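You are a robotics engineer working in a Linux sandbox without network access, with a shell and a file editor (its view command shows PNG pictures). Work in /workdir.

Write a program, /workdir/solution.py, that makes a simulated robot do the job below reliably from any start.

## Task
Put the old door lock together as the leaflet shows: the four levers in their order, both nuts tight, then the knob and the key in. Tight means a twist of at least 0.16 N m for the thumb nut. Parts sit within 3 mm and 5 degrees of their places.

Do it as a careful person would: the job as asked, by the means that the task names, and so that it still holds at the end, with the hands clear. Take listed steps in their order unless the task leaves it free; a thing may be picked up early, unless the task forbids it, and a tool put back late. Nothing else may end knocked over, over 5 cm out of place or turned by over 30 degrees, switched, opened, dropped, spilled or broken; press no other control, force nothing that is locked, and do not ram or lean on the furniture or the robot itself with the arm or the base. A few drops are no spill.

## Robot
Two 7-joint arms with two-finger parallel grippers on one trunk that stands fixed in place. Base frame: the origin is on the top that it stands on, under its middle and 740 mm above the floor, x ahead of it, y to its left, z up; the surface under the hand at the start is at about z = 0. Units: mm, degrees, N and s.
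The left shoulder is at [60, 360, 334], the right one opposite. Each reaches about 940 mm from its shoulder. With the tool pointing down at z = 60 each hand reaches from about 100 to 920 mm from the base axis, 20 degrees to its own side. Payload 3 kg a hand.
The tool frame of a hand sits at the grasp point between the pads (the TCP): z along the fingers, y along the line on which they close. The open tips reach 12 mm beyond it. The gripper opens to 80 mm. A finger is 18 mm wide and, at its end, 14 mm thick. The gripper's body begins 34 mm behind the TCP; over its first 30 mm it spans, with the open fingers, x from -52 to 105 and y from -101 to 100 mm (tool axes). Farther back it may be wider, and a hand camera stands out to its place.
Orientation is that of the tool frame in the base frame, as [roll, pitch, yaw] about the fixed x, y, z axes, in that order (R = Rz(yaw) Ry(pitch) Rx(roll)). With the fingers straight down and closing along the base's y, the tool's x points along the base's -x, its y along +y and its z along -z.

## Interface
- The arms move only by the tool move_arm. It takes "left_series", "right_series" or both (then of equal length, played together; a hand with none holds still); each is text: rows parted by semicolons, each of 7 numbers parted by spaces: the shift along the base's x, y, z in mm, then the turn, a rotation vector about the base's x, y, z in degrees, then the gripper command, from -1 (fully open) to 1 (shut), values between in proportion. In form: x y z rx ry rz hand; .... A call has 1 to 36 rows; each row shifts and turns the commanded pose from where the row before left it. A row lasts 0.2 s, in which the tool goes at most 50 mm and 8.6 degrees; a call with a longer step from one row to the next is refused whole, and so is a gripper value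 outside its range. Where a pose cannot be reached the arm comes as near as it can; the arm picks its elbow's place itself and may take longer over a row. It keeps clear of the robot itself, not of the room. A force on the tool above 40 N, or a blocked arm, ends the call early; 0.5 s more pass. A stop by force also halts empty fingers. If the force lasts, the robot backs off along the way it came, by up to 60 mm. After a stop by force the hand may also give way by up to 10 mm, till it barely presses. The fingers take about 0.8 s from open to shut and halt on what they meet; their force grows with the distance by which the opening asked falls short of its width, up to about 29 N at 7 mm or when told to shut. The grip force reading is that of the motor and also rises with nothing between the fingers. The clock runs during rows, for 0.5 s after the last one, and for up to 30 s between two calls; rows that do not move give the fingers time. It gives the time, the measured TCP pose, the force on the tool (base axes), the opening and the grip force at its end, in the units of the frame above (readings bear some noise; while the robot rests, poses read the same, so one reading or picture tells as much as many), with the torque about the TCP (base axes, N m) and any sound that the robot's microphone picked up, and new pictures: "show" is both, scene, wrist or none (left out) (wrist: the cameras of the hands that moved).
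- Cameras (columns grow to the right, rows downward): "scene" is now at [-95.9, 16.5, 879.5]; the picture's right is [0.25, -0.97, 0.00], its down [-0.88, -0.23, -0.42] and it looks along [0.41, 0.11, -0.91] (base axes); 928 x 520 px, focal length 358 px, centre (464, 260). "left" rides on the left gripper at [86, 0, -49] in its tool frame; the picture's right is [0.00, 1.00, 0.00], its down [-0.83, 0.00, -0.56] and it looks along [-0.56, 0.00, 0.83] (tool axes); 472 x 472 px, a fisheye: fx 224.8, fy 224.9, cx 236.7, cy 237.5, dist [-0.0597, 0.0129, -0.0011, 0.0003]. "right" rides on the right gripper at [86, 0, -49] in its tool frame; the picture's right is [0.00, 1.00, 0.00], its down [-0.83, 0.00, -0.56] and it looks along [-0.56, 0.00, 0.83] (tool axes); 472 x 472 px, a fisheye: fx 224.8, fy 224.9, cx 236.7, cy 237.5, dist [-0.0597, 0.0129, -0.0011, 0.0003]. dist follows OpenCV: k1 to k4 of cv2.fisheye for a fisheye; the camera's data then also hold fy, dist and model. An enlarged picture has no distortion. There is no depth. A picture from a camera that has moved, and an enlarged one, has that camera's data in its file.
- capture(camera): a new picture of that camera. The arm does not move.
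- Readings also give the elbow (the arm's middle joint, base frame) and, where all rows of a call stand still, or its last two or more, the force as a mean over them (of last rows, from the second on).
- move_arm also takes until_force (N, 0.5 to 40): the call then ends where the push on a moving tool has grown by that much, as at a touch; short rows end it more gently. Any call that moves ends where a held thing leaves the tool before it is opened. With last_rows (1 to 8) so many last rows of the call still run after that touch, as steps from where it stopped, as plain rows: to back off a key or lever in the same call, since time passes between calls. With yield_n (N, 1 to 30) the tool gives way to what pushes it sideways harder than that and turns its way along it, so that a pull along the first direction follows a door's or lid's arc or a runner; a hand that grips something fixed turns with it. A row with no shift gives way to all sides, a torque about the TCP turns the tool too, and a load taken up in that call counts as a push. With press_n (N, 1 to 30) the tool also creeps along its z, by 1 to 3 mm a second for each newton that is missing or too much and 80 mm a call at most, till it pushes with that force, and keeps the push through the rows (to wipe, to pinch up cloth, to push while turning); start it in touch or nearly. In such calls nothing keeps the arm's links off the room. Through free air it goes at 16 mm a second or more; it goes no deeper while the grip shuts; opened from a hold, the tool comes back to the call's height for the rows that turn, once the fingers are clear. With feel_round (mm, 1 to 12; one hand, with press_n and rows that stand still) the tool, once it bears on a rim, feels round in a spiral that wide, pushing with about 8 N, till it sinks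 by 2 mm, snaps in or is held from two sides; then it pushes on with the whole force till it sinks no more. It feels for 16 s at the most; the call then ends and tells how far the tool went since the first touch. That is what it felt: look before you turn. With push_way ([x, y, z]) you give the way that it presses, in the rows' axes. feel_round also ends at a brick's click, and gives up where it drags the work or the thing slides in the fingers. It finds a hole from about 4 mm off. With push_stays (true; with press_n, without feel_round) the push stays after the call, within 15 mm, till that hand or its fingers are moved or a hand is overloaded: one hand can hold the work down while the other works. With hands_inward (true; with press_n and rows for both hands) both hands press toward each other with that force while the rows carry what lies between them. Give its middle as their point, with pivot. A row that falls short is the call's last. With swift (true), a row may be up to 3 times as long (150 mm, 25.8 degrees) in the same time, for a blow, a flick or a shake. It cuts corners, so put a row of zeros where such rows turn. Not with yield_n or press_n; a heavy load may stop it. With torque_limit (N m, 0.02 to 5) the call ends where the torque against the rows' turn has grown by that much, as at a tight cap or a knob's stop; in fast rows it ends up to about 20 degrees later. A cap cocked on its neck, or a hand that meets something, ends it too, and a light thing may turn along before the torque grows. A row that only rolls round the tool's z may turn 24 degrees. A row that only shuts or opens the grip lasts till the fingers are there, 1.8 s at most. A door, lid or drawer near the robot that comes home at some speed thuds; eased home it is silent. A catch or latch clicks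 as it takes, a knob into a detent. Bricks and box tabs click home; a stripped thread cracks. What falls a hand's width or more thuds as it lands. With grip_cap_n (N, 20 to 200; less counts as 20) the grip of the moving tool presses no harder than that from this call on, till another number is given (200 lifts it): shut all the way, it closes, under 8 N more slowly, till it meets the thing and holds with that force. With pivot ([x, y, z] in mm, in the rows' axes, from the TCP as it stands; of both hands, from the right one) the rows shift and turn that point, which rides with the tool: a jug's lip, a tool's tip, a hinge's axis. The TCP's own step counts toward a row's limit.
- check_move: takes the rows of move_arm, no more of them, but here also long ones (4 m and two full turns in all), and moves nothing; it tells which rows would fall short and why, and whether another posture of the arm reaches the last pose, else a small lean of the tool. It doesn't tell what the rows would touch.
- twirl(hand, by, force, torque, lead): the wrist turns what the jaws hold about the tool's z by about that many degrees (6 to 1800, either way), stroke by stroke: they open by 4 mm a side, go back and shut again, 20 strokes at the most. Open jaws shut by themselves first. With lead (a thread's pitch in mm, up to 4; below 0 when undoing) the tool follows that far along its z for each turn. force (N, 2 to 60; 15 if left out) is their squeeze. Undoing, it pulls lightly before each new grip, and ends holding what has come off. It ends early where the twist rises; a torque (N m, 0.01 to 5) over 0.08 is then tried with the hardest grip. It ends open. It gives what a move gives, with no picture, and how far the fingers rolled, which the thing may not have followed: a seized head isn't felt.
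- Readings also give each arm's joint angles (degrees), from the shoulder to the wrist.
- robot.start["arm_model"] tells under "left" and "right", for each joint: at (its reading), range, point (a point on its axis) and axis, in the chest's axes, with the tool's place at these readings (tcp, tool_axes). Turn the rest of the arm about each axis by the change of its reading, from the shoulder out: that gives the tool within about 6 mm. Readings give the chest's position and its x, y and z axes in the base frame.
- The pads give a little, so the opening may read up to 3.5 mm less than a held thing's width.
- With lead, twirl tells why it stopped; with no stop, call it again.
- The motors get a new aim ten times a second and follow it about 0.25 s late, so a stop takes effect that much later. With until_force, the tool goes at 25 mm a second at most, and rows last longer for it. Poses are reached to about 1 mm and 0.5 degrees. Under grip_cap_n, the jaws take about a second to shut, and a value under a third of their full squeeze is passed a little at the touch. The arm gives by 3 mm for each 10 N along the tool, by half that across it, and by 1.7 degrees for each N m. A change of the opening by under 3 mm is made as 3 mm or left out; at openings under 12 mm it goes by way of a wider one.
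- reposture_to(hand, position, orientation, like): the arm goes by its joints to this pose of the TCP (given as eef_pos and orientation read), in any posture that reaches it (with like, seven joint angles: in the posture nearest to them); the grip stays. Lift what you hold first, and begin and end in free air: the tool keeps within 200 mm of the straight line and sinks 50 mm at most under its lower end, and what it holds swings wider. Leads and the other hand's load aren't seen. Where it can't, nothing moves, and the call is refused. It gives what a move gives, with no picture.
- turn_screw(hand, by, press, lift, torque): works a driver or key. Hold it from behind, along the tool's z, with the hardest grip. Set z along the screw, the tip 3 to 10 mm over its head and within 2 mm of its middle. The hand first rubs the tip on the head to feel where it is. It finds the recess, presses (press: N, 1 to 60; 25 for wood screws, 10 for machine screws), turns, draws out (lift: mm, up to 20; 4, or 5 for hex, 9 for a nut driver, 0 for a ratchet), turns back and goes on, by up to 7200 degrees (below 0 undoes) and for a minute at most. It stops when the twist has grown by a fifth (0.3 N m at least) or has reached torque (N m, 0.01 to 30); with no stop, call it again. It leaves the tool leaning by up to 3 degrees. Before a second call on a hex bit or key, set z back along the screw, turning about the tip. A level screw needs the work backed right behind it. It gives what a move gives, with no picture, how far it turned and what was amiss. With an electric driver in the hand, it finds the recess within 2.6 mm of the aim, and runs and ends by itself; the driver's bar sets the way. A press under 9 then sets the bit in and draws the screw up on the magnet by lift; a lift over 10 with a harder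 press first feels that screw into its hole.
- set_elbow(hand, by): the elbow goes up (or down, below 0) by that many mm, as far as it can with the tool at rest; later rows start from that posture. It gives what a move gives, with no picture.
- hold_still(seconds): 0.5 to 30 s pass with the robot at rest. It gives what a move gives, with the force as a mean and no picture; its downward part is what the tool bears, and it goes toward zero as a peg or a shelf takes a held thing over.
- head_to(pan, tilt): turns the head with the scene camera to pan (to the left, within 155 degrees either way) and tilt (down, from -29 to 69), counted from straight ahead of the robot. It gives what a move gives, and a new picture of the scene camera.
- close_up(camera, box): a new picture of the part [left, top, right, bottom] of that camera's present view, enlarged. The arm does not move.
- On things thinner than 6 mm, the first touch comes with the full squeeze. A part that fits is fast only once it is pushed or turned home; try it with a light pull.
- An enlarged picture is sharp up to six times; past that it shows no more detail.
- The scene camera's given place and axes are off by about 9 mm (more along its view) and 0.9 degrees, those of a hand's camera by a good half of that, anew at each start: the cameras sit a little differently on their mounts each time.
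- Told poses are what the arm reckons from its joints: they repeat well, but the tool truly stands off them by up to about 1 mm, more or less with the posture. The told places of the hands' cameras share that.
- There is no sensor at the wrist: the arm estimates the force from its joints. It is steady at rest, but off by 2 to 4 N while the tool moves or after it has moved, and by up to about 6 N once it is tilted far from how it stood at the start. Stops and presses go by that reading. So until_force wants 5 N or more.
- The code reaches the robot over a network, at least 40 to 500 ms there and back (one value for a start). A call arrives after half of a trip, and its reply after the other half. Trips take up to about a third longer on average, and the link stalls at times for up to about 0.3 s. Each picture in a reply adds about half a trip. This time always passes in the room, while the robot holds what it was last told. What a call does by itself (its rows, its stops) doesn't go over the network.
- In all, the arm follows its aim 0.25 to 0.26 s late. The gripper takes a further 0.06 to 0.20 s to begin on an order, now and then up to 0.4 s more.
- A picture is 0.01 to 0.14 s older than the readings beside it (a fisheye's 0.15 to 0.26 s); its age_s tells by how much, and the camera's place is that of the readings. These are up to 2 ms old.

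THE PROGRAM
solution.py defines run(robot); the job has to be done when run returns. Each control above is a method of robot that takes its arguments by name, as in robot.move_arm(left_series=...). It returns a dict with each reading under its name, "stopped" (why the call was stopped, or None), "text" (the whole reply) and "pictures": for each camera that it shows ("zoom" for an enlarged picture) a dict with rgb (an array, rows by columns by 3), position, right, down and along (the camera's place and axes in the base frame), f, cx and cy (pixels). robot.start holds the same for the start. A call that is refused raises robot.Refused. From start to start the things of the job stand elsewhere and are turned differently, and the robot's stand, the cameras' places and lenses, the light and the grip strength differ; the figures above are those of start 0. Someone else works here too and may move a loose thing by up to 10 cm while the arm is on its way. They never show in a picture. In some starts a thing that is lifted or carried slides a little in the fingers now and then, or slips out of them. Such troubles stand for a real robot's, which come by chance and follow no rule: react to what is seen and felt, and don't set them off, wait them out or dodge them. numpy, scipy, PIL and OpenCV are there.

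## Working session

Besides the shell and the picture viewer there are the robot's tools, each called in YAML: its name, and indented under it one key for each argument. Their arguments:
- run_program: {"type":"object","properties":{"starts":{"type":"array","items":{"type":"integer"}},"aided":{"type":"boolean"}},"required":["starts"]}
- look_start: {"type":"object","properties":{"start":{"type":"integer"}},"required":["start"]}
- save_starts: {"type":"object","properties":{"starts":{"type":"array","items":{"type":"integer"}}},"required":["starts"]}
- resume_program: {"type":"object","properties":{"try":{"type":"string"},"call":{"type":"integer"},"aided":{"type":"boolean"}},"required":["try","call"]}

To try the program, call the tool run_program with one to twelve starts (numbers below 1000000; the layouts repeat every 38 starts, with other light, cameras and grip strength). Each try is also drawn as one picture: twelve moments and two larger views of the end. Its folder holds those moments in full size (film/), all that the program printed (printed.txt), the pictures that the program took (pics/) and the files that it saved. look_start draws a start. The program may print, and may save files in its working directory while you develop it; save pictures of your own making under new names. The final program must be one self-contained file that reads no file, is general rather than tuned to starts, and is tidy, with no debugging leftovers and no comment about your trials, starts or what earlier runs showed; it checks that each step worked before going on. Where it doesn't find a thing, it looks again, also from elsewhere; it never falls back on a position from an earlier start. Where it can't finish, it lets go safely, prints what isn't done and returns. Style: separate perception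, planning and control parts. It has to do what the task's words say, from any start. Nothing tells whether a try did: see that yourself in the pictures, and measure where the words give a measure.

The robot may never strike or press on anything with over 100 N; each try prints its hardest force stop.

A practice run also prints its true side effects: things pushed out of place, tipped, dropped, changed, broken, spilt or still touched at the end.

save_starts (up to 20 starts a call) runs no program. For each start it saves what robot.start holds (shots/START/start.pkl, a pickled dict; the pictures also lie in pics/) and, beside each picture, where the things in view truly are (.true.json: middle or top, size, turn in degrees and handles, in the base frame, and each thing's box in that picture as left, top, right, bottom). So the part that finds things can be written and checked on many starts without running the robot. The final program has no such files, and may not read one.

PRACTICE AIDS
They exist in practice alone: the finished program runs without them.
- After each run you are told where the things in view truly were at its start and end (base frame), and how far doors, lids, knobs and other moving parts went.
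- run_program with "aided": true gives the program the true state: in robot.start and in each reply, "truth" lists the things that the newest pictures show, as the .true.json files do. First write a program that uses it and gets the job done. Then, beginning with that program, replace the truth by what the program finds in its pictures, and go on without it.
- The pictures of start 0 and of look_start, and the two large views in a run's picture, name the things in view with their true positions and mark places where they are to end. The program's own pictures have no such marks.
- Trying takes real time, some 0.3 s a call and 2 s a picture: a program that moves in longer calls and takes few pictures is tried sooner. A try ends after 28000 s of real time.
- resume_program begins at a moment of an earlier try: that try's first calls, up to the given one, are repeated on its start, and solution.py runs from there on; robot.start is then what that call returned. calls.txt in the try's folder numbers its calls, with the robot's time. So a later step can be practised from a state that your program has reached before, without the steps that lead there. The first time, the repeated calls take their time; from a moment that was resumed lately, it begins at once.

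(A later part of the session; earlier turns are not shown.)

```bash
cd /workdir; cat src/e_plan.py
```

```text
# ---------------------------------------------------------------------------------------------
# Planning
# ---------------------------------------------------------------------------------------------

class Arm:
    """An arm's joints: where they bring the tool, and which angles bring it to a pose."""
    BALL_RADII = np.array([85, 75, 75, 75, 72, 72, 60, 62, 80, 58])
    LEEWAY = np.array([12, 12, 12, 6, 12, 12, 15])

    def __init__(self, model, chest):
        self.zero = np.array(model['at'], float)
        self.low, self.high = (np.array(model['range'], float) + [3, -3]).T
        self.points = carry(chest, np.array(model['point'], float))
        self.axes = unit(np.array(model['axis'], float)) @ chest[:3, :3].T
        self.tool = chest @ posed(model['tcp'], model['tool_axes'])
        self.shoulder = self.points[1]

    def chain(self, postures):
        """For each posture: the tool's pose, a point on each joint's axis, and the axes."""
        angles = np.radians(np.atleast_2d(postures) - self.zero)[..., None, None]
        turn, offset = np.eye(3), np.zeros((len(angles), 3))
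        points, axes = [], []
        for joint, (point, axis) in enumerate(zip(self.points, self.axes)):
            points.append(turn @ point + offset)
            axes.append(turn @ axis + 0 * offset)
            cross = np.cross(np.eye(3), axis)
            turn = turn @ (np.eye(3) + np.sin(angles[:, joint]) * cross
                           + (1 - np.cos(angles[:, joint])) * (cross @ cross))
            offset = points[-1] - turn @ point
        moved = np.tile(np.eye(4), (len(angles), 1, 1))
        moved[:, :3, :3], moved[:, :3, 3] = turn, offset
        return moved @ self.tool, np.stack(points, 1), np.stack(axes, 1)

    def balls(self, postures):
        """The middles of balls that cover the arm from the elbow to the gripper."""
        tools, points, axes = self.chain(postures)
        elbow, wrist = points[:, 3], points[:, 4]
        forearm = [elbow + share * (wrist - elbow) for share in (0, 0.25, 0.5, 0.75)]
        sides = [wrist + 45 * axes[:, 5], wrist - 45 * axes[:, 5]]
        return np.stack(forearm + sides + [carry(tools, -back * Z) for back in (255, 207, 150, 105)], 1)

    def solve(self, goals, postures, rounds=30):
        """Postures near the given ones that reach the goals, and which of them do."""
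        postures = np.clip(np.broadcast_to(postures, (len(goals), 7)), self.low, self.high)
        misses, active = np.full(len(goals), np.inf), np.arange(len(goals))
        for _ in range(rounds):
            if not len(active):
                break
            tools, points, axes = self.chain(postures[active])
            turns = Rotation.from_matrix(goals[active, :3, :3] @ tools[:, :3, :3].transpose(0, 2, 1)).as_rotvec()
            errors = np.hstack([(goals[active, :3, 3] - tools[:, :3, 3]) / 300, turns])
            misses[active] = 300 * norm(errors)
            rates = np.concatenate([np.cross(axes, tools[:, None, :3, 3] - points) / 300, axes], 2)
            wanted = (rates @ errors[..., None])[..., 0]
            free = np.where(wanted > 0, postures[active] < self.high, postures[active] > self.low)
            rates *= np.where(free, 1, 0.1)[..., None]
            weights = np.linalg.solve(rates.transpose(0, 2, 1) @ rates + 1e-3 * np.eye(6), errors[..., None])
            steps = np.degrees(rates @ weights)[..., 0]
            steps *= 25 / np.maximum(np.abs(steps).max(1, keepdims=True), 25)
            postures[active] = np.clip(postures[active] + steps, self.low, self.high)
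            active = active[misses[active] > 0.1]
        return postures, misses < 0.5

    def first_guess(self, goals, swivel):
        """Rough elbow-up postures for the goals, with the elbow swung aside by an angle."""
        wrists = carry(goals, -207 * Z) - self.shoulder
        far = np.clip((norm(wrists[:, :2]) - 300) / 450, 0, 1)[:, None]
        postures = (1 - far) * [0, -12, 0, 160, 0, 25, 0] + far * [0, 55, 0, 70, 0, 55, 0]
        postures[:, 0] = np.sign(self.axes[0, 2]) * np.degrees(np.arctan2(wrists[:, 1], wrists[:, 0])) - swivel
        postures[:, 2] = swivel
        tools, _, axes = self.chain(postures)
        relative = inverse(tools) @ goals
        twist = np.degrees(np.arctan2(relative[:, 1, 0] - relative[:, 0, 1], relative[:, 0, 0] + relative[:, 1, 1]))
        middle = (self.low[6] + self.high[6]) / 2
        postures[:, 6] = middle + wrapped(twist * np.sign(np.sum(axes[:, 6] * tools[:, :3, 2], 1)) - middle, 360)
        return postures

    def strain(self, postures):
        """How awkward postures are: near the joints' ends, twisted, or with the wrist straight."""
        leeway = np.minimum(postures - self.low, self.high - postures)
        return (soft_step(leeway, self.LEEWAY, 0).sum(1) * 1.5 + soft_step(postures[:, 5], 16, 4) * 1.5
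                + soft_step(postures[:, 3], 55, 20) * 2 + (np.abs(postures[:, 2]) + np.abs(postures[:, 4])) / 100)


class Room:
    """What one arm has to keep clear of: the table and what surrounds it, some things and the other arm."""

    def __init__(self, table, things, other_arm):
        self.points = np.concatenate([carry(thing.pose, thing.shape.cloud) for thing in things])
        self.tree = cKDTree(self.points)
        self.table, self.other_arm = table, other_arm

    def bounds(self, points):
        """How far points stay off the wall behind the table, and off whatever may stand beside the table."""
        (_, wall, right, left), (x, y, z) = self.table, np.moveaxis(points, -1, 0)
        return np.minimum(wall - x, np.maximum(np.minimum(y - right, left - y) + 250, z - 300))

    def margin(self, points, radii=0.0):
        """How far points, or balls, stay off everything; the least along the last axis."""
        middles, sizes = self.other_arm
        free = np.minimum(self.tree.query(points, distance_upper_bound=np.max(radii) + 40)[0], points[..., 2])
        free = np.minimum(free, self.bounds(points))
        for middle, size in zip(middles, sizes):
            free = np.minimum(free, norm(points - middle) - size)
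        return (free - radii).min(-1)

    def gripper_margin(self, tools, openings, stroke):
        margins = np.zeros(len(tools))
        for some in np.array_split(np.arange(len(tools)), len(tools) // 24 + 1) if len(tools) else ():
            middle = tools[some, :3, 3].mean(0)
            distances = norm(self.points - middle) - norm(tools[some, :3, 3] - middle).max()
            lowest = carry(tools[some], lattice((-52, 107), (-101, 101), (-34,)))[..., 2].min()
            near = (distances < 55 + openings[some].max() / 2) | ((distances < 190) & (self.points[:, 2] > lowest - 10))
            margins[some] = gripper_clearance(tools[some], openings[some], self.points[near], stroke)
        return margins


# A hand holding a thing: the tool's pose in the thing's frame, the thing's pose, and the hold before.
Hold = namedtuple('Hold', 'hand grip width cost pose posture before', defaults=(None, None, None))
# Where a held thing goes next: to its 'seat', to the 'table' or into the other 'hand' (which takes it by `then`).
Plan = namedtuple('Plan', 'where hold then', defaults=(None,))
# A push with the shut fingers: the tool's pose and posture where it begins, and the shift that it makes.
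Push = namedtuple('Push', 'hand tool posture way cost')

STANDOFF, OVERHANG, STEEPEST = 65.0, 5.0, 62.0
TABLE_SPARE, SEAT_SPARE = 4.0, 1.8
# The robot keeps a gripper this far from the axes of its arms' feet, from this height up.
FOOT_KEEP_OUT, FOOT_LEVEL = 109.0, 22.0
GRIPPER_OUTLINE = np.concatenate([GRIPPER_BULK, across_gripper(lattice((-9, 9), (FINGER_TIP, -8)), 54, 5)])


def other_hand(hand):
    return HANDS[1 - HANDS.index(hand)]


def is_shallow(thing, hold):
    """Whether only the very tips of the fingers would hold the thing."""
    points = carry(inverse(hold.grip), thing.shape.cloud)
    return gripper_height(thing.pose @ hold.grip, hold.width) > carry(thing.pose @ hold.grip, points[
        np.abs(points[:, 0]) < 9])[:, 2].max() - 2.6


def tips(most):
    """Turns about a thing's x and y axes by up to an angle, the smallest first."""
    return [0 * Z] + [side * angle * axis for angle in range(15, most + 1, 15) for axis in (Y, X) for side in (1, -1)]


def set_over(thing, poses, tip):
    """The poses from which a thing is let down to lie in these poses, if it is tipped about its own axes."""
    tipped = poses @ spin(tip)
    lowest = carry(tipped, thing.shape.corners)[..., 2].min(-1)
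    tipped[:, :3, 3] += carry(poses, thing.shape.middle) - carry(tipped, thing.shape.middle)
    tipped[:, 2, 3] = poses[:, 2, 3] - lowest + OVERHANG
    return tipped


def cheapest(holds, count):
    return sorted(holds, key=lambda hold: hold.cost)[:count]


def unlike(holds):
    """Of holds with the same hand and grip, the cheapest."""
    return list({(hold.hand, hold.grip.tobytes()): hold for hold in cheapest(holds, len(holds))[::-1]}.values())


class Planner:
    def __init__(self, body, scene):
        self.body, self.scene, self.arms = body, scene, body.arms
        self.parks = {hand: self.station(hand, 300, 560, 570) for hand in HANDS}
        self.failures = {hand: [] for hand in HANDS}

    @contextlib.contextmanager
    def attempt(self, hand, tool):
        """Makes a tool pose, and those like it, less welcome if something goes wrong there."""
        try:
            yield
        except Trouble:
            self.failures[hand].append(tool)
            raise

    def station(self, hand, x, aside, z):
        """A tool pose and posture high over the table, from which the camera looks down at it."""
        arm, side = self.arms[hand], np.sign(self.arms[hand].shoulder[1])
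        tool = yaw(np.clip(side * (aside - 360) / 12, -15, 15)) @ pitch(198)
        tool[:3, 3] = [x, side * aside, z] - tool[:3, :3] @ self.body.cameras[hand].mount[:3, 3]
        return tool, arm.solve(tool[None], arm.first_guess(tool[None], 0))[0][0]

    def room(self, hand, *without, parked=None):
        """The room of one arm, without some things. The other arm counts as parked unless it holds something."""
        other = other_hand(hand)
        parked = other not in self.body.loads if parked is None else parked
        posture = self.parks[other][1] if parked else self.body.posture(other)
        gripper = carry(self.arms[other].chain(posture)[0][0], [(0, -60, -70), (0, 60, -70), (70, 0, -65), (0, 0, -15)])
        balls = (np.concatenate([self.arms[other].balls(posture)[0], gripper]), [*Arm.BALL_RADII, 50, 50, 42, 30])
        return Room(self.scene.table, self.scene.others(*without), balls)

    def stances(self, hand, tools, room, shifts=()):
        """For each tool pose a posture that is clear of the room and can shift the tool so; and its cost."""
        arm = self.arms[hand]
        postures, costs = np.zeros((len(tools), 7)), np.full(len(tools), np.inf)
        within = norm(carry(tools, -207 * Z) - arm.shoulder) < 810
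        for swivel in (0, 40, -40, 80, -80):
            open_ = np.flatnonzero(within & (costs > 2.5))
            if not len(open_):
                break
            found, reached = arm.solve(tools[open_], arm.first_guess(tools[open_], swivel))
            open_, found = open_[reached], found[reached]
            cost = self._stance_costs(arm, found, room)
            for by in shifts:
                goals = tools[open_]
                goals[:, :3, 3] += np.broadcast_to(by, (len(tools), 3))[open_]
                shifted, reached = arm.solve(goals, found)
                reached &= np.abs(shifted - found).max(1, initial=0) < 35
                cost = np.where(reached, np.maximum(cost, self._stance_costs(arm, shifted, room)), np.inf)
            better = cost < costs[open_]
            postures[open_[better]], costs[open_[better]] = found[better], cost[better]
        for tool in self.failures[hand]:
            costs += 6 * ((norm(tools[:, :3, 3] - tool[:3, 3]) < 90) & (turn_between(tools, tool) < 25))
        return postures, costs + 5 * soft_step(tools[:, 1, 3] * np.sign(arm.shoulder[1]), -120, -400)

    def _stance_costs(self, arm, postures, room):
        if not len(postures):
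            return np.zeros(0)
        margins = room.margin(arm.balls(postures), Arm.BALL_RADII)
        outline = carry(arm.chain(postures)[0], GRIPPER_OUTLINE)
        margins = np.minimum.reduce([margins, room.bounds(outline).min(1) - 10, self.foot_margin(outline)])
        return np.where(margins > 0, arm.strain(postures) + 2 * soft_step(margins, 30, 0), np.inf)

    def foot_margin(self, points):
        """How far points stay out of the space that the robot keeps round the feet of its arms."""
        x, y, z = np.moveaxis(points, -1, 0)
        return np.min([np.where((z > FOOT_LEVEL) & (z < top), np.hypot(x - x0, y - y0), np.inf).min(-1)
                       for x0, y0, top in (arm.shoulder for arm in self.arms.values())], 0) - FOOT_KEEP_OUT

    def holds(self, thing, poses, offers, spare, keep=400, least=0.4, slant=STEEPEST, lift=STANDOFF, without=()):
        """For each pose of a thing, the offered holds that are possible there and can lift it, the cheapest first."""
        results = [[] for _ in poses]
        for hand in HANDS:
            mine = [offer for offer in offers if offer.hand == hand]
            if not mine or not len(poses):
                continue
            room = self.room(hand, thing, *without, parked=True)
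            tools = poses[:, None] @ np.array([offer.grip for offer in mine])
            openings = np.array([offer.width + 2 * spare for offer in mine])
            slants = 180 - lean(tools)
            costs = np.array([offer.cost for offer in mine]) + slants / 15
            costs[(slants > slant) | (gripper_height(tools, openings) < least - 0.1)] = np.inf
            costs[np.argsort(np.argsort(costs, 1), 1) >= keep] = np.inf
            where, which = np.nonzero(np.isfinite(costs))
            margins = room.gripper_margin(tools[where, which], openings[which], spare + 1.5)
            where, which, margins = where[margins > least], which[margins > least], margins[margins > least]
            tools = tools[where, which]
            postures, strains = self.stances(hand, tools, room, (lift * Z, -STANDOFF * tools[:, :3, 2]))
            costs = costs[where, which] + strains + soft_step(margins, 4, 0) + self._blindness(hand, tools, room)
            for k in np.flatnonzero(np.isfinite(costs)):
                offer = mine[which[k]]
                results[where[k]].append(Hold(hand, offer.grip, offer.width, costs[k], poses[where[k]],
                                              postures[k], offer))
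        return [cheapest(holds, keep) for holds in results]

    def _blindness(self, hand, tools, room):
        """A cost for tool poses from which something blocks the camera's sight of what is below the fingers."""
        eye = self.body.cameras[hand].mount[:3, 3]
        sight = carry(tools, eye + np.linspace(0.2, 0.7, 10)[:, None] * (45 * Z - eye))
< truncated lines 265-354 >
        tool, held = self.body.tool(hand), self.body.loads.get(hand, (None,))[0]
        ways = np.array([(1 - share) * height * Z - share * STANDOFF * tool[:3, 2] for share in (0, 0.5, 1)])
        tools = np.array([shift(*way) @ tool for way in ways])
        postures, reached = self.arms[hand].solve(tools, self.body.posture(hand))
        clear = reached & np.isfinite(self._stance_costs(self.arms[hand], postures, self.room(hand, held)))
        return ways[clear.argmax()]

    def table_poses(self, thing, rests, count=5):
        """Poses on some free places of the table; the narrow places come last."""
        taken = np.concatenate([carry(other.pose, other.shape.cloud) for other in self.scene.others(thing)]
                               + [self.scene.cluttered])
        taken, radius = cKDTree(taken[taken[:, 2] < 150, :2]), thing.shape.radius
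        places = lattice(np.arange(150, 600, 20), np.arange(-560, 561, 20))
        low, high = np.reshape(self.scene.table, (2, 2)).T
        places = places[np.minimum(places - low, high - places).min(1) > radius + 70]
        free = taken.query(places)[0]
        costs = np.where(free > radius + 10, 4 * soft_step(free - radius, 70, 10), 30 - free / 10)
        costs = np.where(free > 25, costs + norm((places - [400, 0]) * [1, 0.7]) / 100, np.inf)
        poses = []
        for _ in range(count):
            best = costs.argmin()
            if np.isfinite(costs[best]):
                poses += [shift(*places[best]) @ yaw(angle) @ shift(*-carry(rest, thing.shape.middle)[:2]) @ rest
                          for rest in rests for angle in range(0, 360, 30)]
            costs[norm(places - places[best]) < 110] = np.inf
        poses = np.reshape(poses, (-1, 4, 4))
        return poses[np.all(taken.query(carry(poses, thinned(thing.shape.cloud, 200))[..., :2])[0] > 10, 1)]

    def plan(self, thing, takes, seats=None, slant=50, least=0.4):
        """Where to bring a thing that is taken by one of the holds: to one of its seats if that can be
        done at once, otherwise to where it can be gripped anew. With no seats it is only laid aside."""
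        lies = thing.kind.lies
        return (seats is not None and self.toward(thing, takes, seats, slant, least)
                or self.stopover(thing, self.table_poses(thing, lies[:1]), takes, [], least, thing.kind.sway)
                or self.stopover(thing, self.table_poses(thing, lies, 3), takes, [], least)
                or self.stopover(thing, self.table_poses(thing, lies, 30), takes, [], least)
                or self.anyhow(thing, takes, least))

    def toward(self, thing, takes, seats, slant, least):
        """The first leg of a way to one of the seats, if there is one. A thing that can lie in one way only
        is rather taken by an awkward hold than handed over, which would turn it upside down."""
        kind, usual = thing.kind, self.table_poses(thing, thing.kind.lies[:1])
        for keep in (60, 400):
            direct = sum(self.holds(thing, seats, takes, SEAT_SPARE, keep, least, slant), [])
            if direct:
                return Plan('seat', cheapest(direct, 1)[0])
            fitting = sum(self.holds(thing, seats, self.offers(thing), SEAT_SPARE, keep, slant=slant), [])
            if fitting and (plan := self.stopover(thing, usual, takes, fitting, least, kind.sway)):
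                return plan
            if fitting and len(kind.lies) > 1:
                break
        if not fitting:
            if self.body.loads:
                return None
            raise Trouble(f'there is no room for a hand at the place of the {thing.name}')
        useful = usual[::5][[bool(ups) for ups in self.holds(thing, usual[::5], fitting, TABLE_SPARE, 5)]]
        onward = [hold._replace(cost=hold.cost + 4 + abs(tip).sum() / 5) for tip in tips(kind.sway)
                  for holds in self.holds(thing, set_over(thing, useful, tip), self.offers(thing), TABLE_SPARE, 80)
                  for hold in holds]
        wanted, others = unlike(fitting + onward), self.table_poses(thing, kind.lies[1:], 2)
        return (self.stopover(thing, others, takes, wanted, least, 15) or self.handover(thing, takes, wanted, least)
                or self.stopover(thing, others, takes, wanted, least, 30))

    def anyhow(self, thing, takes, least):
        """A way to put a thing on the table just as it hangs in the fingers, to topple from there."""
        for count, take in itertools.product((3, 30), cheapest(takes, 8)):
            hanging = pitch(180) @ inverse(take.grip)
            height = OVERHANG + max(-carry(hanging, thing.shape.corners)[:, 2].min(), FINGER_TIP)
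            poses = self.table_poses(thing, [shift(z=height) @ hanging], count)
            downs = sum(self.holds(thing, poses, [take], TABLE_SPARE, 5, least), [])
            if downs:
                return Plan('table', cheapest(downs, 1)[0])
        raise Trouble(f'there is no way to bring the {thing.name} anywhere')

    def stopover(self, thing, poses, takes, wanted, least, sway=0):
        """The best of some poses on the table to lay a thing in, and to take it up by a wanted hold, if any."""
        for tip in tips(sway):
            downs = self.holds(thing, set_over(thing, poses, tip), takes, TABLE_SPARE, 5, least)
            possible, downs = [bool(down) for down in downs], [down for down in downs if down]
            ups = self.holds(thing, poses[possible], wanted, TABLE_SPARE, 5) if wanted else downs
            both = [(down[0].cost + up[0].cost, down[0]) for down, up in zip(downs, ups) if up]
            if both:
                return Plan('table', min(both, key=lambda pair: pair[0])[1])
        return None

    def handover(self, thing, takes, wanted, least):
        """A pose in the air at which the other hand can take the thing over by a wanted hold."""
        pairs = sorted(((give, take) for give in cheapest(takes, 60) for take in wanted if give.hand != take.hand),
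                       key=lambda pair: pair[0].cost + pair[1].cost)
        apart = (pair for pair in pairs if self._gap_between(*pair) > 9 + 3 * least)
        poses = np.tile(shift(340, 0, 300), (300, 1, 1))
        poses[:, :3, :3] = Rotation.random(len(poses), random_state=0).as_matrix()
        poses = poses @ shift(*-thing.shape.middle)
        for pair in itertools.islice(apart, 8):
            stances = []
            for hold in pair:
                tools, side = poses @ hold.grip, np.sign(self.arms[hold.hand].shoulder[1])
                postures, costs = self.stances(hold.hand, tools, self.room(hold.hand, thing, parked=True),
                                               [-STANDOFF * tools[:, :3, 2]])
                stances.append((postures, costs + 2 * (1 + side * tools[:, 1, 2])))
            costs = stances[0][1] + stances[1][1]
            for k in np.argsort(costs)[:min(np.isfinite(costs).sum(), 20)]:
                give, take = (hold._replace(pose=poses[k], posture=postures[k], before=hold)
                              for hold, (postures, _) in zip(pair, stances))
                if self._can_part(give, take) and self._can_part(take, give):
                    return Plan('hand', give, take)
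        return None

    def _can_part(self, leaving, staying):
        """Whether one arm stays clear of the other between a hold and its parking place."""
        way = np.linspace(leaving.posture, self.parks[leaving.hand][1], 24)
        gaps = norm(self.arms[leaving.hand].balls(way)[:, :, None] - self.arms[staying.hand].balls(staying.posture)[0])
        return (gaps - Arm.BALL_RADII[:, None] - Arm.BALL_RADII).min() > 18

    @staticmethod
    def _gap_between(first, second):
        """How far the grippers of two holds on one thing stay apart."""
        return min(gripper_clearance(one.grip, one.width + 3 * TABLE_SPARE,
                                     carry(two.grip, gripper_points(round(two.width + 3 * TABLE_SPARE))))
                   for one, two in ((first, second), (second, first)))

    def viewpoint(self, target, distance, earlier, slant, hands=HANDS, turned=False, along=None):
        """A hand, tool pose and posture whose camera sees a point from another side than the earlier views;
        if asked, with the hand turned otherwise, too, or looking about along a line."""
        best = None
        for hand in hands:
            mount, room = self.body.cameras[hand].mount, self.room(hand)
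            tools = np.array([yaw(turn) @ pitch(180 + tilt) for turn in range(0, 360, 30)
                              for tilt in (58, 46, 34, 17, 0, -15) for _ in range(3)])
            aims = np.array([roll(up)[:3, 2] for up in (0, 17, 34)] * (len(tools) // 3))
            sights = np.einsum('nij,nj->ni', (tools @ mount)[:, :3, :3], aims)
            tools[:, :3, 3] = target - distance * sights - tools[:, :3, :3] @ mount[:3, 3]
            rays = target - np.linspace(70, distance - 20, 14)[:, None] * sights[:, None]
            swept = carry(tools, gripper_points(FULL_OPENING))
            usable = (room.margin(rays) > 12) & (room.margin(swept) > 25) & (swept[..., 2].min(1) > self.scene.ceiling)
            tools, sights, aims = tools[usable], sights[usable], aims[usable]
            postures, costs = self.stances(hand, tools, room)
            costs += np.abs(np.degrees(np.arccos(np.clip(-sights[:, 2], -1, 1))) - slant) / 15 + 3 * (1 - aims[:, 2])
            costs += norm((postures - self.body.posture(hand)) * [1, 1, 1, 1, 1, 1, 0.5]) / 80
            if along is not None:
                costs += np.where(np.abs(sights @ along) > 0.5, 6 * (1 - np.abs(sights @ along)), np.inf)
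            for view in earlier:
                costs += 6 * soft_step(norm(sights - unit(target - view.eye)), 0.6, 0)
                if turned and view.camera.hand == hand:
                    costs += 8 * soft_step(turn_between(tools, view.tool), 90, 0)
            if len(costs) and np.isfinite(costs.min()) and (best is None or costs.min() < best[0]):
                best = costs.min(), hand, tools[costs.argmin()], postures[costs.argmin()]
        if best is None:
            raise NoWay('no camera can be brought to look there')
        return best[1:]

    def _leeway(self, hand):
        """A function of postures: how far the hand with its load and the arm stay off everything, and how high."""
        held, grip = self.body.loads.get(hand, (None, None))
        arm, room = self.arms[hand], self.room(hand, held, parked=False)
        points = gripper_points(round(self.body.opening(hand)))
        if held:
            points = np.concatenate([points, carry(inverse(grip), thinned(held.shape.points, 80))])

        def leeway(postures):
            swept = carry(arm.chain(postures)[0], points)
            return np.column_stack([room.margin(swept), room.margin(arm.balls(postures), Arm.BALL_RADII),
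                                    swept[..., 2].min(1)])
        return leeway

    def room_below(self, hand):
        """How far a hand can go straight down before its load or its arm meets something."""
        depths = np.arange(0, 500, 4.0)
        postures, reached = self.arms[hand].solve(shift(z=-depths) @ self.body.tool(hand), self.body.posture(hand))
        return depths[np.argmin(reached & np.all(self._leeway(hand)(postures) > 4, 1))]

    def lookouts_past(self, hold):
        """Tool poses from which the camera sees past a wide thing in the hand to the place that it is brought to."""
        tool = hold.pose @ hold.grip
        ahead = unit(tool[:3, 0] * [1, 1, 0])
        edge = carry(inverse(hold.grip), self.body.loads[hold.hand][0].shape.corners)[:, 0].max()
        tools = np.array([shift(*(up * Z - (edge + more) * ahead)) @ tool
                          for more, up in ((5, 100), (-10, 140), (-40, 170))])
        postures, reached = self.arms[hold.hand].solve(tools, hold.posture)
        return tools[reached & np.all(self._leeway(hold.hand)(postures)[:, :2] > [12, 2], 1)]

    def route(self, hand, goal):
        """Postures that lead an arm, and what it holds, clear of everything to the goal posture."""
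        arm, leeway, start = self.arms[hand], self._leeway(hand), self.body.posture(hand)
        ends, at_ends = arm.chain([start, goal])[0], leeway([start, goal])
        if np.any(at_ends[1] < [2, -2, 0]):
            raise NoWay(f'the {hand} arm would not be clear of everything there')

        def is_clear(first, second):
            """Only near the two ends may the way be as tight as it is at them."""
            postures = np.linspace(first, second, int(np.abs(second - first).max() / 1.5) + 2)[1:]
            tools = arm.chain(postures)[0][:, None]
            away = norm(tools[..., :3, 3] - ends[:, :3, 3]) + turn_between(tools, ends)
            needed = (at_ends - [2, 2, 6] + away[..., None] * [0.08, 0.04, 0.15]).min(1)
            return np.all(leeway(postures) >= np.minimum(needed, [25, 15, self.scene.ceiling]))

        stops = [start, goal, *self._stops(arm, start, goal)]
        queue, done = [(0.0, [0])], set()
        while queue:
            length, path = heapq.heappop(queue)
            if path[-1] in done or (len(path) > 1 and not is_clear(stops[path[-2]], stops[path[-1]])):
                continue
            if path[-1] == 1:
                return [posture for a, b in zip(path, path[1:]) for posture in self._swings(arm, stops[a], stops[b])]
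            done.add(path[-1])
            for k in set(range(len(stops))) - done:
                heapq.heappush(queue, (length + 30 + norm(stops[k] - stops[path[-1]]), path + [k]))
        raise NoWay(f'the {hand} arm has no clear way')

    def _swings(self, arm, start, end):
        """Parts a move of the joints into swings in which the tool keeps near a straight line."""
        way = arm.chain(np.linspace(start, end, 9))[0][:, :3, 3]
        if (np.abs(end - start).max() < 120 and norm(way - np.linspace(way[0], way[-1], 9)).max() < 120
                and way[:, 2].min() > way[[0, -1], 2].min() - 30):
            return [end]
        return self._swings(arm, start, (start + end) / 2) + self._swings(arm, (start + end) / 2, end)

    @staticmethod
    def _stops(arm, start, goal):
        """Postures for a detour: above both ends, and drawn in and up at several bearings."""
        stops = []
        for end in (start, goal):
            tool = arm.chain(end)[0][0]
            ways = [50 * Z, 120 * Z, 220 * Z, (-90, 0, 60), (90, 0, 90), (0, 90, 70), (0, -90, 70), -90 * tool[:3, 2]]
            postures, reached = arm.solve(np.array([shift(*way) @ tool for way in ways]), end)
            stops += list(postures[reached])
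        for share, wrist in itertools.product((0, 0.5, 1), (start[6], goal[6])):
            bearing = (1 - share) * (start[0] + start[2]) + share * (goal[0] + goal[2])
            stops += [np.array([bearing, lean_, 0, bend, 0, 180 + lean_ - bend, wrist])
                      for lean_, bend in ((-15, 130), (-8, 150))]
        return stops
```

```bash
cd /workdir; sed -n 265,356p src/e_plan.py
```

```text
        return 2.0 * ((room.tree.query(sight, distance_upper_bound=6)[0] < 6) & (sight[..., 2] > 52)).any(-1)

    @staticmethod
    def offers(thing):
        return [Hold(hand, *grip) for hand in HANDS for grip in thing.kind.grips]

    def odd_offers(self, thing):
        """Unusual holds for a thing in a tight place, bred from random ones for keeping clear of all round it."""
        room, random, grips = self.room(HANDS[0], thing), np.random.default_rng(0), []
        count = 1500 // len(thing.kind.sites)
        for site in thing.kind.sites:
            choices, opening = random.random((40 * count, 5)), site.width + 2 * SEAT_SPARE
            for spread in (0.1, 0.05, 0.02, 0):
                tools, costs = odd_pinches(site, choices)
                placed = thing.pose @ tools
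                margins = np.minimum(lean(placed) - 180 + STEEPEST, gripper_height(placed, opening) + 1)
                best = np.argsort(-np.minimum(margins, 1.5), kind='stable')[:6 * count]
                margins = np.minimum.reduce([
                    margins[best], self.foot_margin(carry(placed[best], GRIPPER_OUTLINE)) - 1,
                    room.gripper_margin(placed[best], np.full(len(best), opening), SEAT_SPARE + 1.5) + 1])
                best = best[np.argsort(-np.minimum(margins, 1.5), kind='stable')[:count]]
                parents = choices[random.choice(best[:count // 4], 5 * count)]
                children = parents + spread * random.normal(size=parents.shape) * [0.5, 0.2, 2, 2, 2]
                choices = np.concatenate([choices[best], np.clip(children, 0, 1)])
            grips += [(tools[k], site.width, costs[k]) for k in best]
        return [Hold(hand, *grip) for grip in thing.kind.fitting(grips) for hand in HANDS]

    def takes(self, thing):
        """The holds by which a lying thing can be taken, and the room that they leave beside it."""
        for offering, lift in ((self.offers, STANDOFF), (self.odd_offers, 2)):
            offers = offering(thing)
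            for spare in (TABLE_SPARE, SEAT_SPARE):
                holds = self.holds(thing, thing.pose[None], offers, spare, 4000, lift=lift)[0]
                if holds:
                    return holds[:400], spare
        for least in () if self.blockers(thing) else (-0.6, -1.6, -2.6):
            holds = self.holds(thing, thing.pose[None], offers, SEAT_SPARE, 4000, least, lift=2)[0]
            if holds:
                return holds[:400], SEAT_SPARE
        return [], 0

    def blockers(self, thing):
        """The fewest loose things that would have to go for the fingers to get at a thing."""
        near = self.scene.neighbours(thing, 60)
        holds = self.holds(thing, thing.pose[None], self.offers(thing), SEAT_SPARE, without=near)[0]
        return min(([other for other in near if gripper_clearance(
            thing.pose @ hold.grip, hold.width + 2 * SEAT_SPARE, carry(other.pose, other.shape.cloud),
            SEAT_SPARE + 1.5) < 0.5] for hold in holds[:40]), key=len, default=[])

    def push(self, thing):
        """A push that brings a thing which cannot be gripped toward where it can."""
        points, room = carry(thing.pose, thinned(thing.shape.cloud, 300)), self.room(HANDS[0], thing)
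        low, high = np.reshape(self.scene.table, (2, 2)).T
        pushes = []
        for angle in range(0, 360, 30):
            ways = np.outer(np.arange(0, 101, 10), yaw(angle)[:3, 0])
            crowded = np.sum(room.tree.query(points + ways[:, None])[0] < 5, 1)
            ends = (thing.middle + ways)[:, :2]
            free = np.logical_and.accumulate(crowded <= crowded[0]) & (np.minimum(ends - low, high - ends).min(1) > 60)
            ways = ways[free][3::2]
            holds = self.holds(thing, shift(*ways.T) @ thing.pose, self.offers(thing), TABLE_SPARE, 30)
            costs = [norm(way) / 50 + 10 / max(len(some), 1e-3) for way, some in zip(ways, holds)]
            if min(costs, default=np.inf) < 15:
                pushes += [push._replace(cost=push.cost + min(costs)) for hand in HANDS
                           for push in self._pushes(hand, thing, ways[np.argmin(costs)])]
        if not pushes:
            raise Trouble(f'there is no way to grip the {thing.name}')
        return cheapest(pushes, 1)[0]

    def _pushes(self, hand, thing, way):
        """The possible pushes of a thing along a way, with the shut fingers behind its middle or nearer an end."""
        points, room = carry(thing.pose, thinned(thing.shape.cloud, 600)), self.room(hand, thing)
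        frame = posed(thing.middle * [1, 1, 0], [unit(way), np.cross(Z, unit(way)), Z])
        along, across, up = carry(inverse(frame), points).T
        leans = [0 * Z] + [angle * yaw(bearing)[:3, 0] for angle in (15, 35) for bearing in range(0, 360, 45)]
        turns = np.array([spin(lean_) @ yaw(turn) @ pitch(180) for lean_ in leans for turn in range(0, 360, 45)])
        for aside in np.array([0, 0.6, -0.6]) * np.ptp(across) / 2:
            behind = along[np.abs(across - aside) < 14].min(initial=0)
            tools = frame @ shift(behind - 21, aside) @ turns @ shift(z=-FINGER_TIP)
            tools[:, 2, 3] += max(up.min(), 0) + 1 - gripper_height(tools, 0)
            tools = tools[carry(tools, FINGER_TIP * Z)[:, 2] < min(up.max() + 1.5, up.min() + 10)]
            tools, stroke = tools[gripper_clearance(tools, np.zeros(len(tools)), points) > 2.5], way + 10 * unit(way)
            for share in np.linspace(0, 1, 8):
                tools = tools[room.gripper_margin(shift(*share * stroke) @ tools, np.zeros(len(tools)), 0) > 0.5]
            postures, costs = self.stances(hand, tools, room, (-STANDOFF * tools[:, :3, 2], stroke / 2, stroke))
            costs += (180 - lean(tools)) / 20 + abs(aside) / 12 + np.abs(tools[:, :3, 1] @ unit(way))
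            yield from (Push(hand, tools[k], postures[k], stroke, costs[k]) for k in np.flatnonzero(np.isfinite(costs)))

    def way_up(self, hand, height):
        """The shift that lifts a hand by a height: straight up if it can, or else back along its fingers."""
        tool, held = self.body.tool(hand), self.body.loads.get(hand, (None,))[0]
        ways = np.array([(1 - share) * height * Z - share * STANDOFF * tool[:3, 2] for share in (0, 0.5, 1)])
```

```bash
cd /workdir; sed -n 1,360p src/g_job.py
```

```text
class Lookout:
    """Brings the hands and their cameras about and keeps the scene up to date."""
    STATIONS = ((300, 570, 450), (320, 170, 450)), ((480, 650, 430), (470, 370, 480), (180, 90, 420))

    def __init__(self, body, scene, planner):
        self.body, self.scene, self.planner = body, scene, planner

    def travel(self, hand, tool, posture):
        """Brings a hand to a pose in free air, in about that posture."""
        if other_hand(hand) not in self.body.loads:
            self.park(other_hand(hand))
        with self.planner.attempt(hand, tool):
            (posture,), (reached,) = self.body.arms[hand].solve(tool[None], posture)
            if not reached:
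                raise NoWay(f'the {hand} arm does not reach there')
            self._follow_route(hand, tool, posture)

    def park(self, hand):
        """Brings a hand out of the way, if it can get there."""
        tool, posture = self.planner.parks[hand]
        if norm(self.body.tool(hand)[:3, 3] - tool[:3, 3]) > 10:
            with contextlib.suppress(NoWay):
                self._follow_route(hand, tool, posture)

    def _follow_route(self, hand, tool, posture):
        for stop in self.planner.route(hand, posture)[:-1]:
            self.body.swing(hand, self.body.arms[hand].chain(stop)[0][0], stop)
        self.body.swing(hand, tool, posture)

    def survey(self, stations):
        """Views of the table from stations (x, how far aside, z), with each hand on its own side."""
        views = []
        for hand, station in itertools.product(HANDS, stations):
            self.travel(hand, *self.planner.station(hand, *station))
            x, y = station[0], self.body.tool(hand)[1, 3]
            views.append(self.body.look(hand, raised(rectangle(x - 380, x + 400, y - 500, y + 500), 0), 0))
            for x0, y0 in itertools.product((x - 350, x + 10), (y - 400, y - 20)):
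                views.append(self.body.look(hand, raised(rectangle(x0, x0 + 400, y0, y0 + 420), 0), 0))
        return views

    def views_of(self, point, reach, distance, slants, earlier=(), **options):
        """Views of all within reach of a point, each from another side."""
        views = []
        for slant in slants:
            for far in (distance, distance, distance + 70, distance + 140):
                with contextlib.suppress(NoWay):
                    hand, tool, posture = self.planner.viewpoint(point, far, [*earlier, *views], slant, **options)
                    self.travel(hand, tool, posture)
                    views.append(self.body.look(hand, point, reach))
                    break
        return views

    def view_of_pads(self, hand):
        self.body.set_opening(hand, 0)
        view = self.body.look(hand, carry(self.body.tool(hand), SHUT_PADS.corners), 12)
        self.body.set_opening(hand, FULL_OPENING)
        return view

    def explore(self):
        """Finds the table, the leaflet and the case, corrects the cameras, and looks for all the rest."""
        scene, views = self.scene, []
        for hand in HANDS:
            self.body.rise(hand, max(420 - self.body.tool(hand)[2, 3], 0))
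        for stations in self.STATIONS:
            if scene['leaflet'].pose is None or scene['case'].pose is None:
                views += self.survey(stations)
                scene.table = table_extent(views, [scene['robot']])
                log('table', scene.table)  #dev
                if self.discover(scene['leaflet'], views, scene.table):
                    scene.end_table_behind_leaflet()
                    self.discover(scene['case'], views, scene.table)
        if scene['case'].pose is None:
            raise Trouble('the leaflet or the lock case is not found')
        scene.calibrate([view for hand in HANDS for view in self.views_of(
            scene['case'].middle, 105, 250, (10, 35, 35, 35, 25), hands=[hand], turned=True)],
            [self.view_of_pads(hand) for hand in HANDS])
        mark('calibrated')  #dev
        for thing in [scene['leaflet']] + scene.missing():
            self.discover(thing, views, scene.table)
        mark('explored')  #dev

    def discover(self, thing, views, area, any_way_up=False):
        """Searches the views for a thing and looks closely at the likely places; tells whether it is found."""
        tried = []
        for found in self.scene.candidates(thing, views, area, any_way_up):
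            for score, pose in sorted(found, key=lambda item: -item[0])[:3]:
                middle = carry(pose, thing.shape.middle)
                log('candidate', thing.name, score, pose)  #dev
                if score > LIKELY and all(norm(middle - place) > 25 for place in tried):
                    tried.append(middle)
                    self.scene.put(thing, pose)
                    if not thing.kind.loose or self.inspect(thing):
                        return True
        thing.pose = None
        return False

    def inspect(self, thing):
        """Looks closely at a thing from two sides; tells whether it is there."""
        reach = thing.shape.radius + 18
        views = self.views_of(thing.middle, reach, max(220, 2 * reach), (20, 30))
        thing.inspected = bool(views) and self.scene.refine(thing, views) > SEEN
        return thing.inspected

    def locate(self, thing):
        """Makes sure where a thing is: near its last place, or anywhere; tells whether it is found."""
        if thing.pose is not None:
            if thing.inspected or (thing.corners[:, 2].min() < 45 and self.inspect(thing)):
                return True
            place, thing.pose = thing.middle * [1, 1, 0], None
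            if self.discover(thing, self.views_of(place, 170, 330, (10, 25)), area_round(place, 190), True):
                return True
        return any(self.discover(thing, self.survey(stations), self.scene.table) for stations in self.STATIONS)

    def reconsider(self, thing):
        """Looks over the whole table again for a thing away from the lock, which may have been mistaken."""
        believed = thing.pose
        if believed is not None and norm(thing.middle - self.scene['case'].middle) > 100:
            thing.pose = None
            if not self.discover(thing, self.survey(self.STATIONS[0]), self.scene.table):
                thing.pose = believed

    def confirm(self, hand, thing):
        """Checks from where a hand is that a thing has not moved by much, and notes just where it is."""
        view = self.body.look(hand, thing.corners, 10)
        if other_hand(hand) in self.body.loads:
            return self.confirm_offered(view, other_hand(hand))
        height, tilt = (0.02, 0.02) if thing.kind.rested(thing.pose) is not thing.pose else (0.5, 1.0)
        pose = self.scene.track(thing, [view], shift(*thing.middle), (3, 3, height, tilt, tilt, 4),
                                ((4, 4, 0, 0, 0, 5), 0.8))
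        thing.inspected = pose is not None and np.max(norm(carry(pose, thing.shape.corners) - thing.corners)) < 6
        if thing.inspected:
            thing.pose = pose
        return thing.inspected

    def confirm_offered(self, view, giver):
        """Notes where a thing is that one hand holds out, as the other one sees it; tells whether it shows."""
        thing = self.body.loads[giver][0]
        own = self.body.look(giver, thing.corners, 8)
        own.blinds, view.blinds = (own.blinds + view.blinds,) * 2
        self.regard(giver, [own, view])
        pose = self.scene.track(thing, [view], shift(*thing.middle), (1.5, 1.5, 1.5, 1.5, 1.5, 1.5),
                                ((2, 2, 2, 0, 0, 0), 0.6), ((5, 5, 5, 4, 4, 4), 1.4))
        if pose is not None:
            thing.pose = pose
            self.body.bear(giver, thing)
        return pose is not None

    def regard(self, hand, views=()):
        """Measures how a held thing sits in the fingers. Views of the key on edge do not tell that."""
        thing = self.body.loads[hand][0]
        eyes = [view.eye for view in views] or [(self.body.tool(hand) @ self.body.cameras[hand].mount)[:3, 3]]
        if thing is self.scene['key'] and np.abs(unit(eyes - thing.middle) @ thing.pose[:3, 1]).max() < 0.25:
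            return
        views = views or [self.body.look(hand, thing.corners, 8)]
        pose = self.scene.track(thing, views, self.body.tool(hand), (2, 0.5, 2, 1, 6, 2), ((2, 0, 2, 0, 5, 3), 0.6),
                                ((8, 0, 8, 0, 20, 10), 1.6), ((16, 0, 16, 0, 70, 0), 4.0))
        thing.pose = thing.pose if pose is None else pose
        if thing is self.scene['key']:
            self.scene.note_bit(views)
        elif thing is self.scene['knob']:
            self.scene.note_spindle(views, hand, self.body.tool(hand))
        self.body.bear(hand, thing)

    def side_views(self, hand):
        """The other hand's view of a key or knob that is held over the lock, whose lower end the holding
        hand sees badly. It is placed so that it shows the lock where the holding hand sees it."""
        thing, tool = self.body.loads[hand][0], self.body.tool(hand)
        views = self.views_of(carry(thing.pose, 5 * Z), 75, 260, [55], hands=[other_hand(hand)],
                              along=thing.pose[:3, 1] if thing is self.scene['key'] else None)
        for view in views:
            view.blinds.append((gripper_shape(round(self.body.opening(hand))), tool))
            view.tool = inverse(self.scene.lock_offset([view])) @ view.tool
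        return views

    def sight_lock(self, views):
        """Measures where the lock is as a hand sees it in the posture that it has now; tells whether it shows."""
        offset = self.scene.lock_offset(views)
        self.scene.put(self.scene['case'], offset @ self.scene['case'].pose)
        return not np.array_equal(offset, np.eye(4))

    def sight_lock_past(self, hold):
        """The same from beside the lock, for a hand whose load would hide it from above."""
        for tool in self.planner.lookouts_past(hold):
            self.travel(hold.hand, tool, hold.posture)
            if self.sight_lock([self.body.look(hold.hand, self.scene['case'].corners, 6)]):
                break

    def cover_is_propped(self):
        """Whether the follower has come out of the cover's hole, so that it holds the cover up."""
        views = self.views_of(carry(self.scene['cover'].pose, [*KNOB_WAY, 0]), 70, 220, [0])
        return bool(views) and self.sight_lock(views) and self.scene.follower_is_askew(views)

    def place_is_free(self, hand, thing, pose):
        """Whether bare wood shows where a held thing is to be laid."""
        spots = carry(pose, thinned(thing.shape.cloud, 60))[:, None] * [1, 1, 0] + lattice((-15, 15), (-15, 15), [0])
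        spots = spots.reshape(-1, 3)
        view = self.body.look(hand, spots, 10)
        spots = spots[np.all([view.shows(spots + by, [thing]) for by in lattice((-4, 4), (-4, 4), [0])], 0)]
        odd = spots[view.look_up(view.colours['wood'], view.project(spots)[0]) < 0.2]
        log('place', len(odd), len(spots))  #dev
        if len(odd) > 0.08 * len(spots):
            self.scene.cluttered = np.concatenate([self.scene.cluttered, odd])
        return len(odd) <= 0.08 * len(spots)


class Handler:
    """Takes things, hands them over, lays them down and lets go of them."""

    def __init__(self, lookout):
        self.lookout, self.body, self.scene, self.planner = lookout, lookout.body, lookout.scene, lookout.planner

    def approach(self, thing, hold, opening):
        """Brings the open fingers round a hold, looking at the thing twice on the way in."""
        hand = hold.hand
        self.lookout.travel(hand, thing.pose @ hold.grip @ shift(z=-STANDOFF), hold.posture)
        self.body.set_opening(hand, opening)
        for gap in (22, 0):
            with self.planner.attempt(hand, self.body.tool(hand)):
                if not self.lookout.confirm(hand, thing):
                    raise Trouble(f'the {thing.name} is no longer where it was')
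            goal = thing.pose @ hold.grip @ shift(z=-gap)
            if not gap:
                self.body.settle(hand, goal @ shift(z=-20), np.zeros(3), 0.5)
            touched = self.body.feel_to(hand, goal, 4.5 if gap else 2.5)
            log('approach', gap, touched, step_between(goal, self.body.tool(hand)))  #dev
            with self.planner.attempt(hand, goal):
                if norm(self.body.tool(hand)[:3, 3] - goal[:3, 3]) > 2.5:
                    raise Trouble(f'the fingers do not get to the {thing.name}')
        if not touched and is_shallow(thing, hold):
            self.body.feel_to(hand, shift(z=-2.5) @ goal, 0.8, 5)
            log('deeper', step_between(goal, self.body.tool(hand)))  #dev
        thing.inspected = False

    def take(self, thing, hold, spare):
        """Grips a thing by a hold."""
        hand, opening = hold.hand, np.clip(hold.width + 2 * spare, 12, FULL_OPENING)
        self.approach(thing, hold, opening)
        self.body.set_opening(hand, 0)
        log('gap', self.body.opening(hand), hold.width)  #dev
        with self.planner.attempt(hand, self.body.tool(hand)):
            if not max(hold.width - 4.5, 0.8) < self.body.opening(hand) < hold.width + 2:
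                self.body.set_opening(hand, opening)
                raise Trouble(f'the fingers did not close on the {thing.name} as they should')
        for neighbour in self.scene.neighbours(thing, 4):
            neighbour.inspected = False
        thing.pose, thing.sightings = self.body.tool(hand) @ inverse(hold.grip), []
        self.body.bear(hand, thing)

    def centre(self, hold, spare):
        """Narrows the fingers round a hold without gripping, which nudges what is between them to their middle."""
        hand, tool = hold.hand, hold.pose @ hold.grip
        self.lookout.travel(hand, tool @ shift(z=-STANDOFF), hold.posture)
        self.body.set_opening(hand, hold.width + 2 * spare)
        if not self.body.feel_to(hand, tool):
            self.body.settle(hand, tool, np.zeros(3), 0.6)
            self.body.set_opening(hand, hold.width + 2.6)
            self.body.set_opening(hand, hold.width + 2 * spare)
        self.body.glide(hand, tool @ shift(z=-STANDOFF), 15)

    def push(self, thing, push):
        """Pushes a thing along the table with the finger tips."""
        hand = push.hand
        log('PUSH', thing.name, push.tool, push.way)  #dev
        self.lookout.travel(hand, push.tool @ shift(z=-STANDOFF), push.posture)
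        self.body.set_opening(hand, 0)
        with self.planner.attempt(hand, push.tool):
            if not self.lookout.confirm(hand, thing):
                raise Trouble(f'the {thing.name} is no longer where it was')
            self.body.feel_to(hand, push.tool)
            if norm(self.body.tool(hand)[:3, 3] - push.tool[:3, 3]) > 2.5:
                raise Trouble(f'the fingers do not get behind the {thing.name}')
        self.body.feel_to(hand, shift(*push.way) @ push.tool, force=10)
        thing.pose = shift(*self.body.tool(hand)[:2, 3] - push.tool[:2, 3]) @ thing.pose
        thing.inspected, thing.fallen = False, True
        self.body.glide(hand, shift(*-5 * unit(push.way)) @ self.body.tool(hand))
        self.body.glide(hand, self.body.tool(hand) @ shift(z=-STANDOFF), 15)
        self.body.set_opening(hand, 30)

    def lift(self, hand):
        thing = self.body.loads[hand][0]
        self.draw_back(hand, np.clip(self.scene.ceiling - thing.corners[:, 2].min(), 30, STANDOFF))
        self.lookout.regard(hand)

    def draw_back(self, hand, height):
        self.body.glide(hand, shift(*self.planner.way_up(hand, height)) @ self.body.tool(hand), 15)

    def hold(self, hand):
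        """The hold that a hand has now."""
        return Hold(hand, self.body.loads[hand][1], self.body.opening(hand) + 1, 0.0)

    def release(self, hand, spare):
        thing = self.body.loads.pop(hand)[0]
        self.body.set_opening(hand, np.clip(self.body.opening(hand) + 1 + 2 * spare, 12, FULL_OPENING))
        return thing

    def hand_over(self, give, take):
        thing = self.body.loads[give.hand][0]
        self.lookout.travel(give.hand, give.pose @ give.grip, give.posture)
        self.lookout.regard(give.hand)
        self.take(thing, take, TABLE_SPARE)
        self.release(give.hand, 2 * TABLE_SPARE)
        self.body.glide(give.hand, self.body.tool(give.hand) @ shift(z=-STANDOFF), 15)
        self.lookout.park(give.hand)
        self.lookout.regard(take.hand)

    def lay_down(self, hold):
        """Lays a held thing down; tells whether it did, or found the place taken or the thing held otherwise."""
        hand, thing = hold.hand, self.body.loads[hold.hand][0]
        self.lookout.travel(hand, shift(z=STANDOFF) @ hold.pose @ hold.grip, hold.posture)
        if not self.lookout.place_is_free(hand, thing, hold.pose):
            return False
        self.lookout.regard(hand)
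        goal = shift(z=3) @ hold.pose @ self.body.loads[hand][1]
        if turn_between(goal, self.body.tool(hand)) > self.body.SMALL_TURN - 3:
            return False
        self.body.feel_to(hand, shift(z=max(-bulk_height(goal), 0)) @ goal)
        self.set_down(hand, np.clip(bulk_height(self.body.tool(hand)) + 1, 1, 11))
        return True

    def set_down(self, hand, depth):
        """Lowers a held thing till it touches something, lets go and draws back."""
        self.body.feel_to(hand, shift(z=-depth) @ self.body.tool(hand), 1.5, 5)
        log('set down', self.body.loads[hand][0].pose)  #dev
        self.release(hand, TABLE_SPARE).inspected = False
        self.body.rise(hand, STANDOFF)

    def recover(self):
        """Frees the hands after something went wrong: what they hold is laid down, and they draw back."""
        for hand in HANDS:
            with contextlib.suppress(Trouble):
                if hand not in self.body.loads and self.body.commands[hand] == 1:
                    self.body.set_opening(hand, max(self.body.gaps.get(hand, 0) + 4, 12))
                if self.body.tool(hand)[2, 3] < 110:
                    self.draw_back(hand, min(120 - self.body.tool(hand)[2, 3], STANDOFF))
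                elif len(self.body.loads) == 1 and hand not in self.body.loads:
                    self.body.glide(hand, self.body.tool(hand) @ shift(z=-30))
        for _, hand in itertools.product(range(3), HANDS):
            if hand in self.body.loads:
                    self.lay_down(self.planner.plan(self.body.loads[hand][0], [self.hold(hand)], least=-2).hold)

    def retire(self):
        """Leaves the hands empty and clear; what cannot be laid down is let go as low as there is room."""
        self.recover()
        for hand in list(self.body.loads):
            with contextlib.suppress(Trouble):
                self.set_down(hand, self.planner.room_below(hand) + 8)
        for hand in HANDS * 2:
            with contextlib.suppress(Trouble):
                self.lookout.park(hand)


# ---------------------------------------------------------------------------------------------
# The job
# ---------------------------------------------------------------------------------------------

# A step of the leaflet. seat: the part's pose on its base; entry: how high over the seat it first meets the lock;
# drop: how high over the seat it is let go; home: under which height it can no longer rest on anything else;
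# focus: its points that have to meet the lock, the main one first.
Step = namedtuple('Step', 'name base seat entry drop home focus')
```

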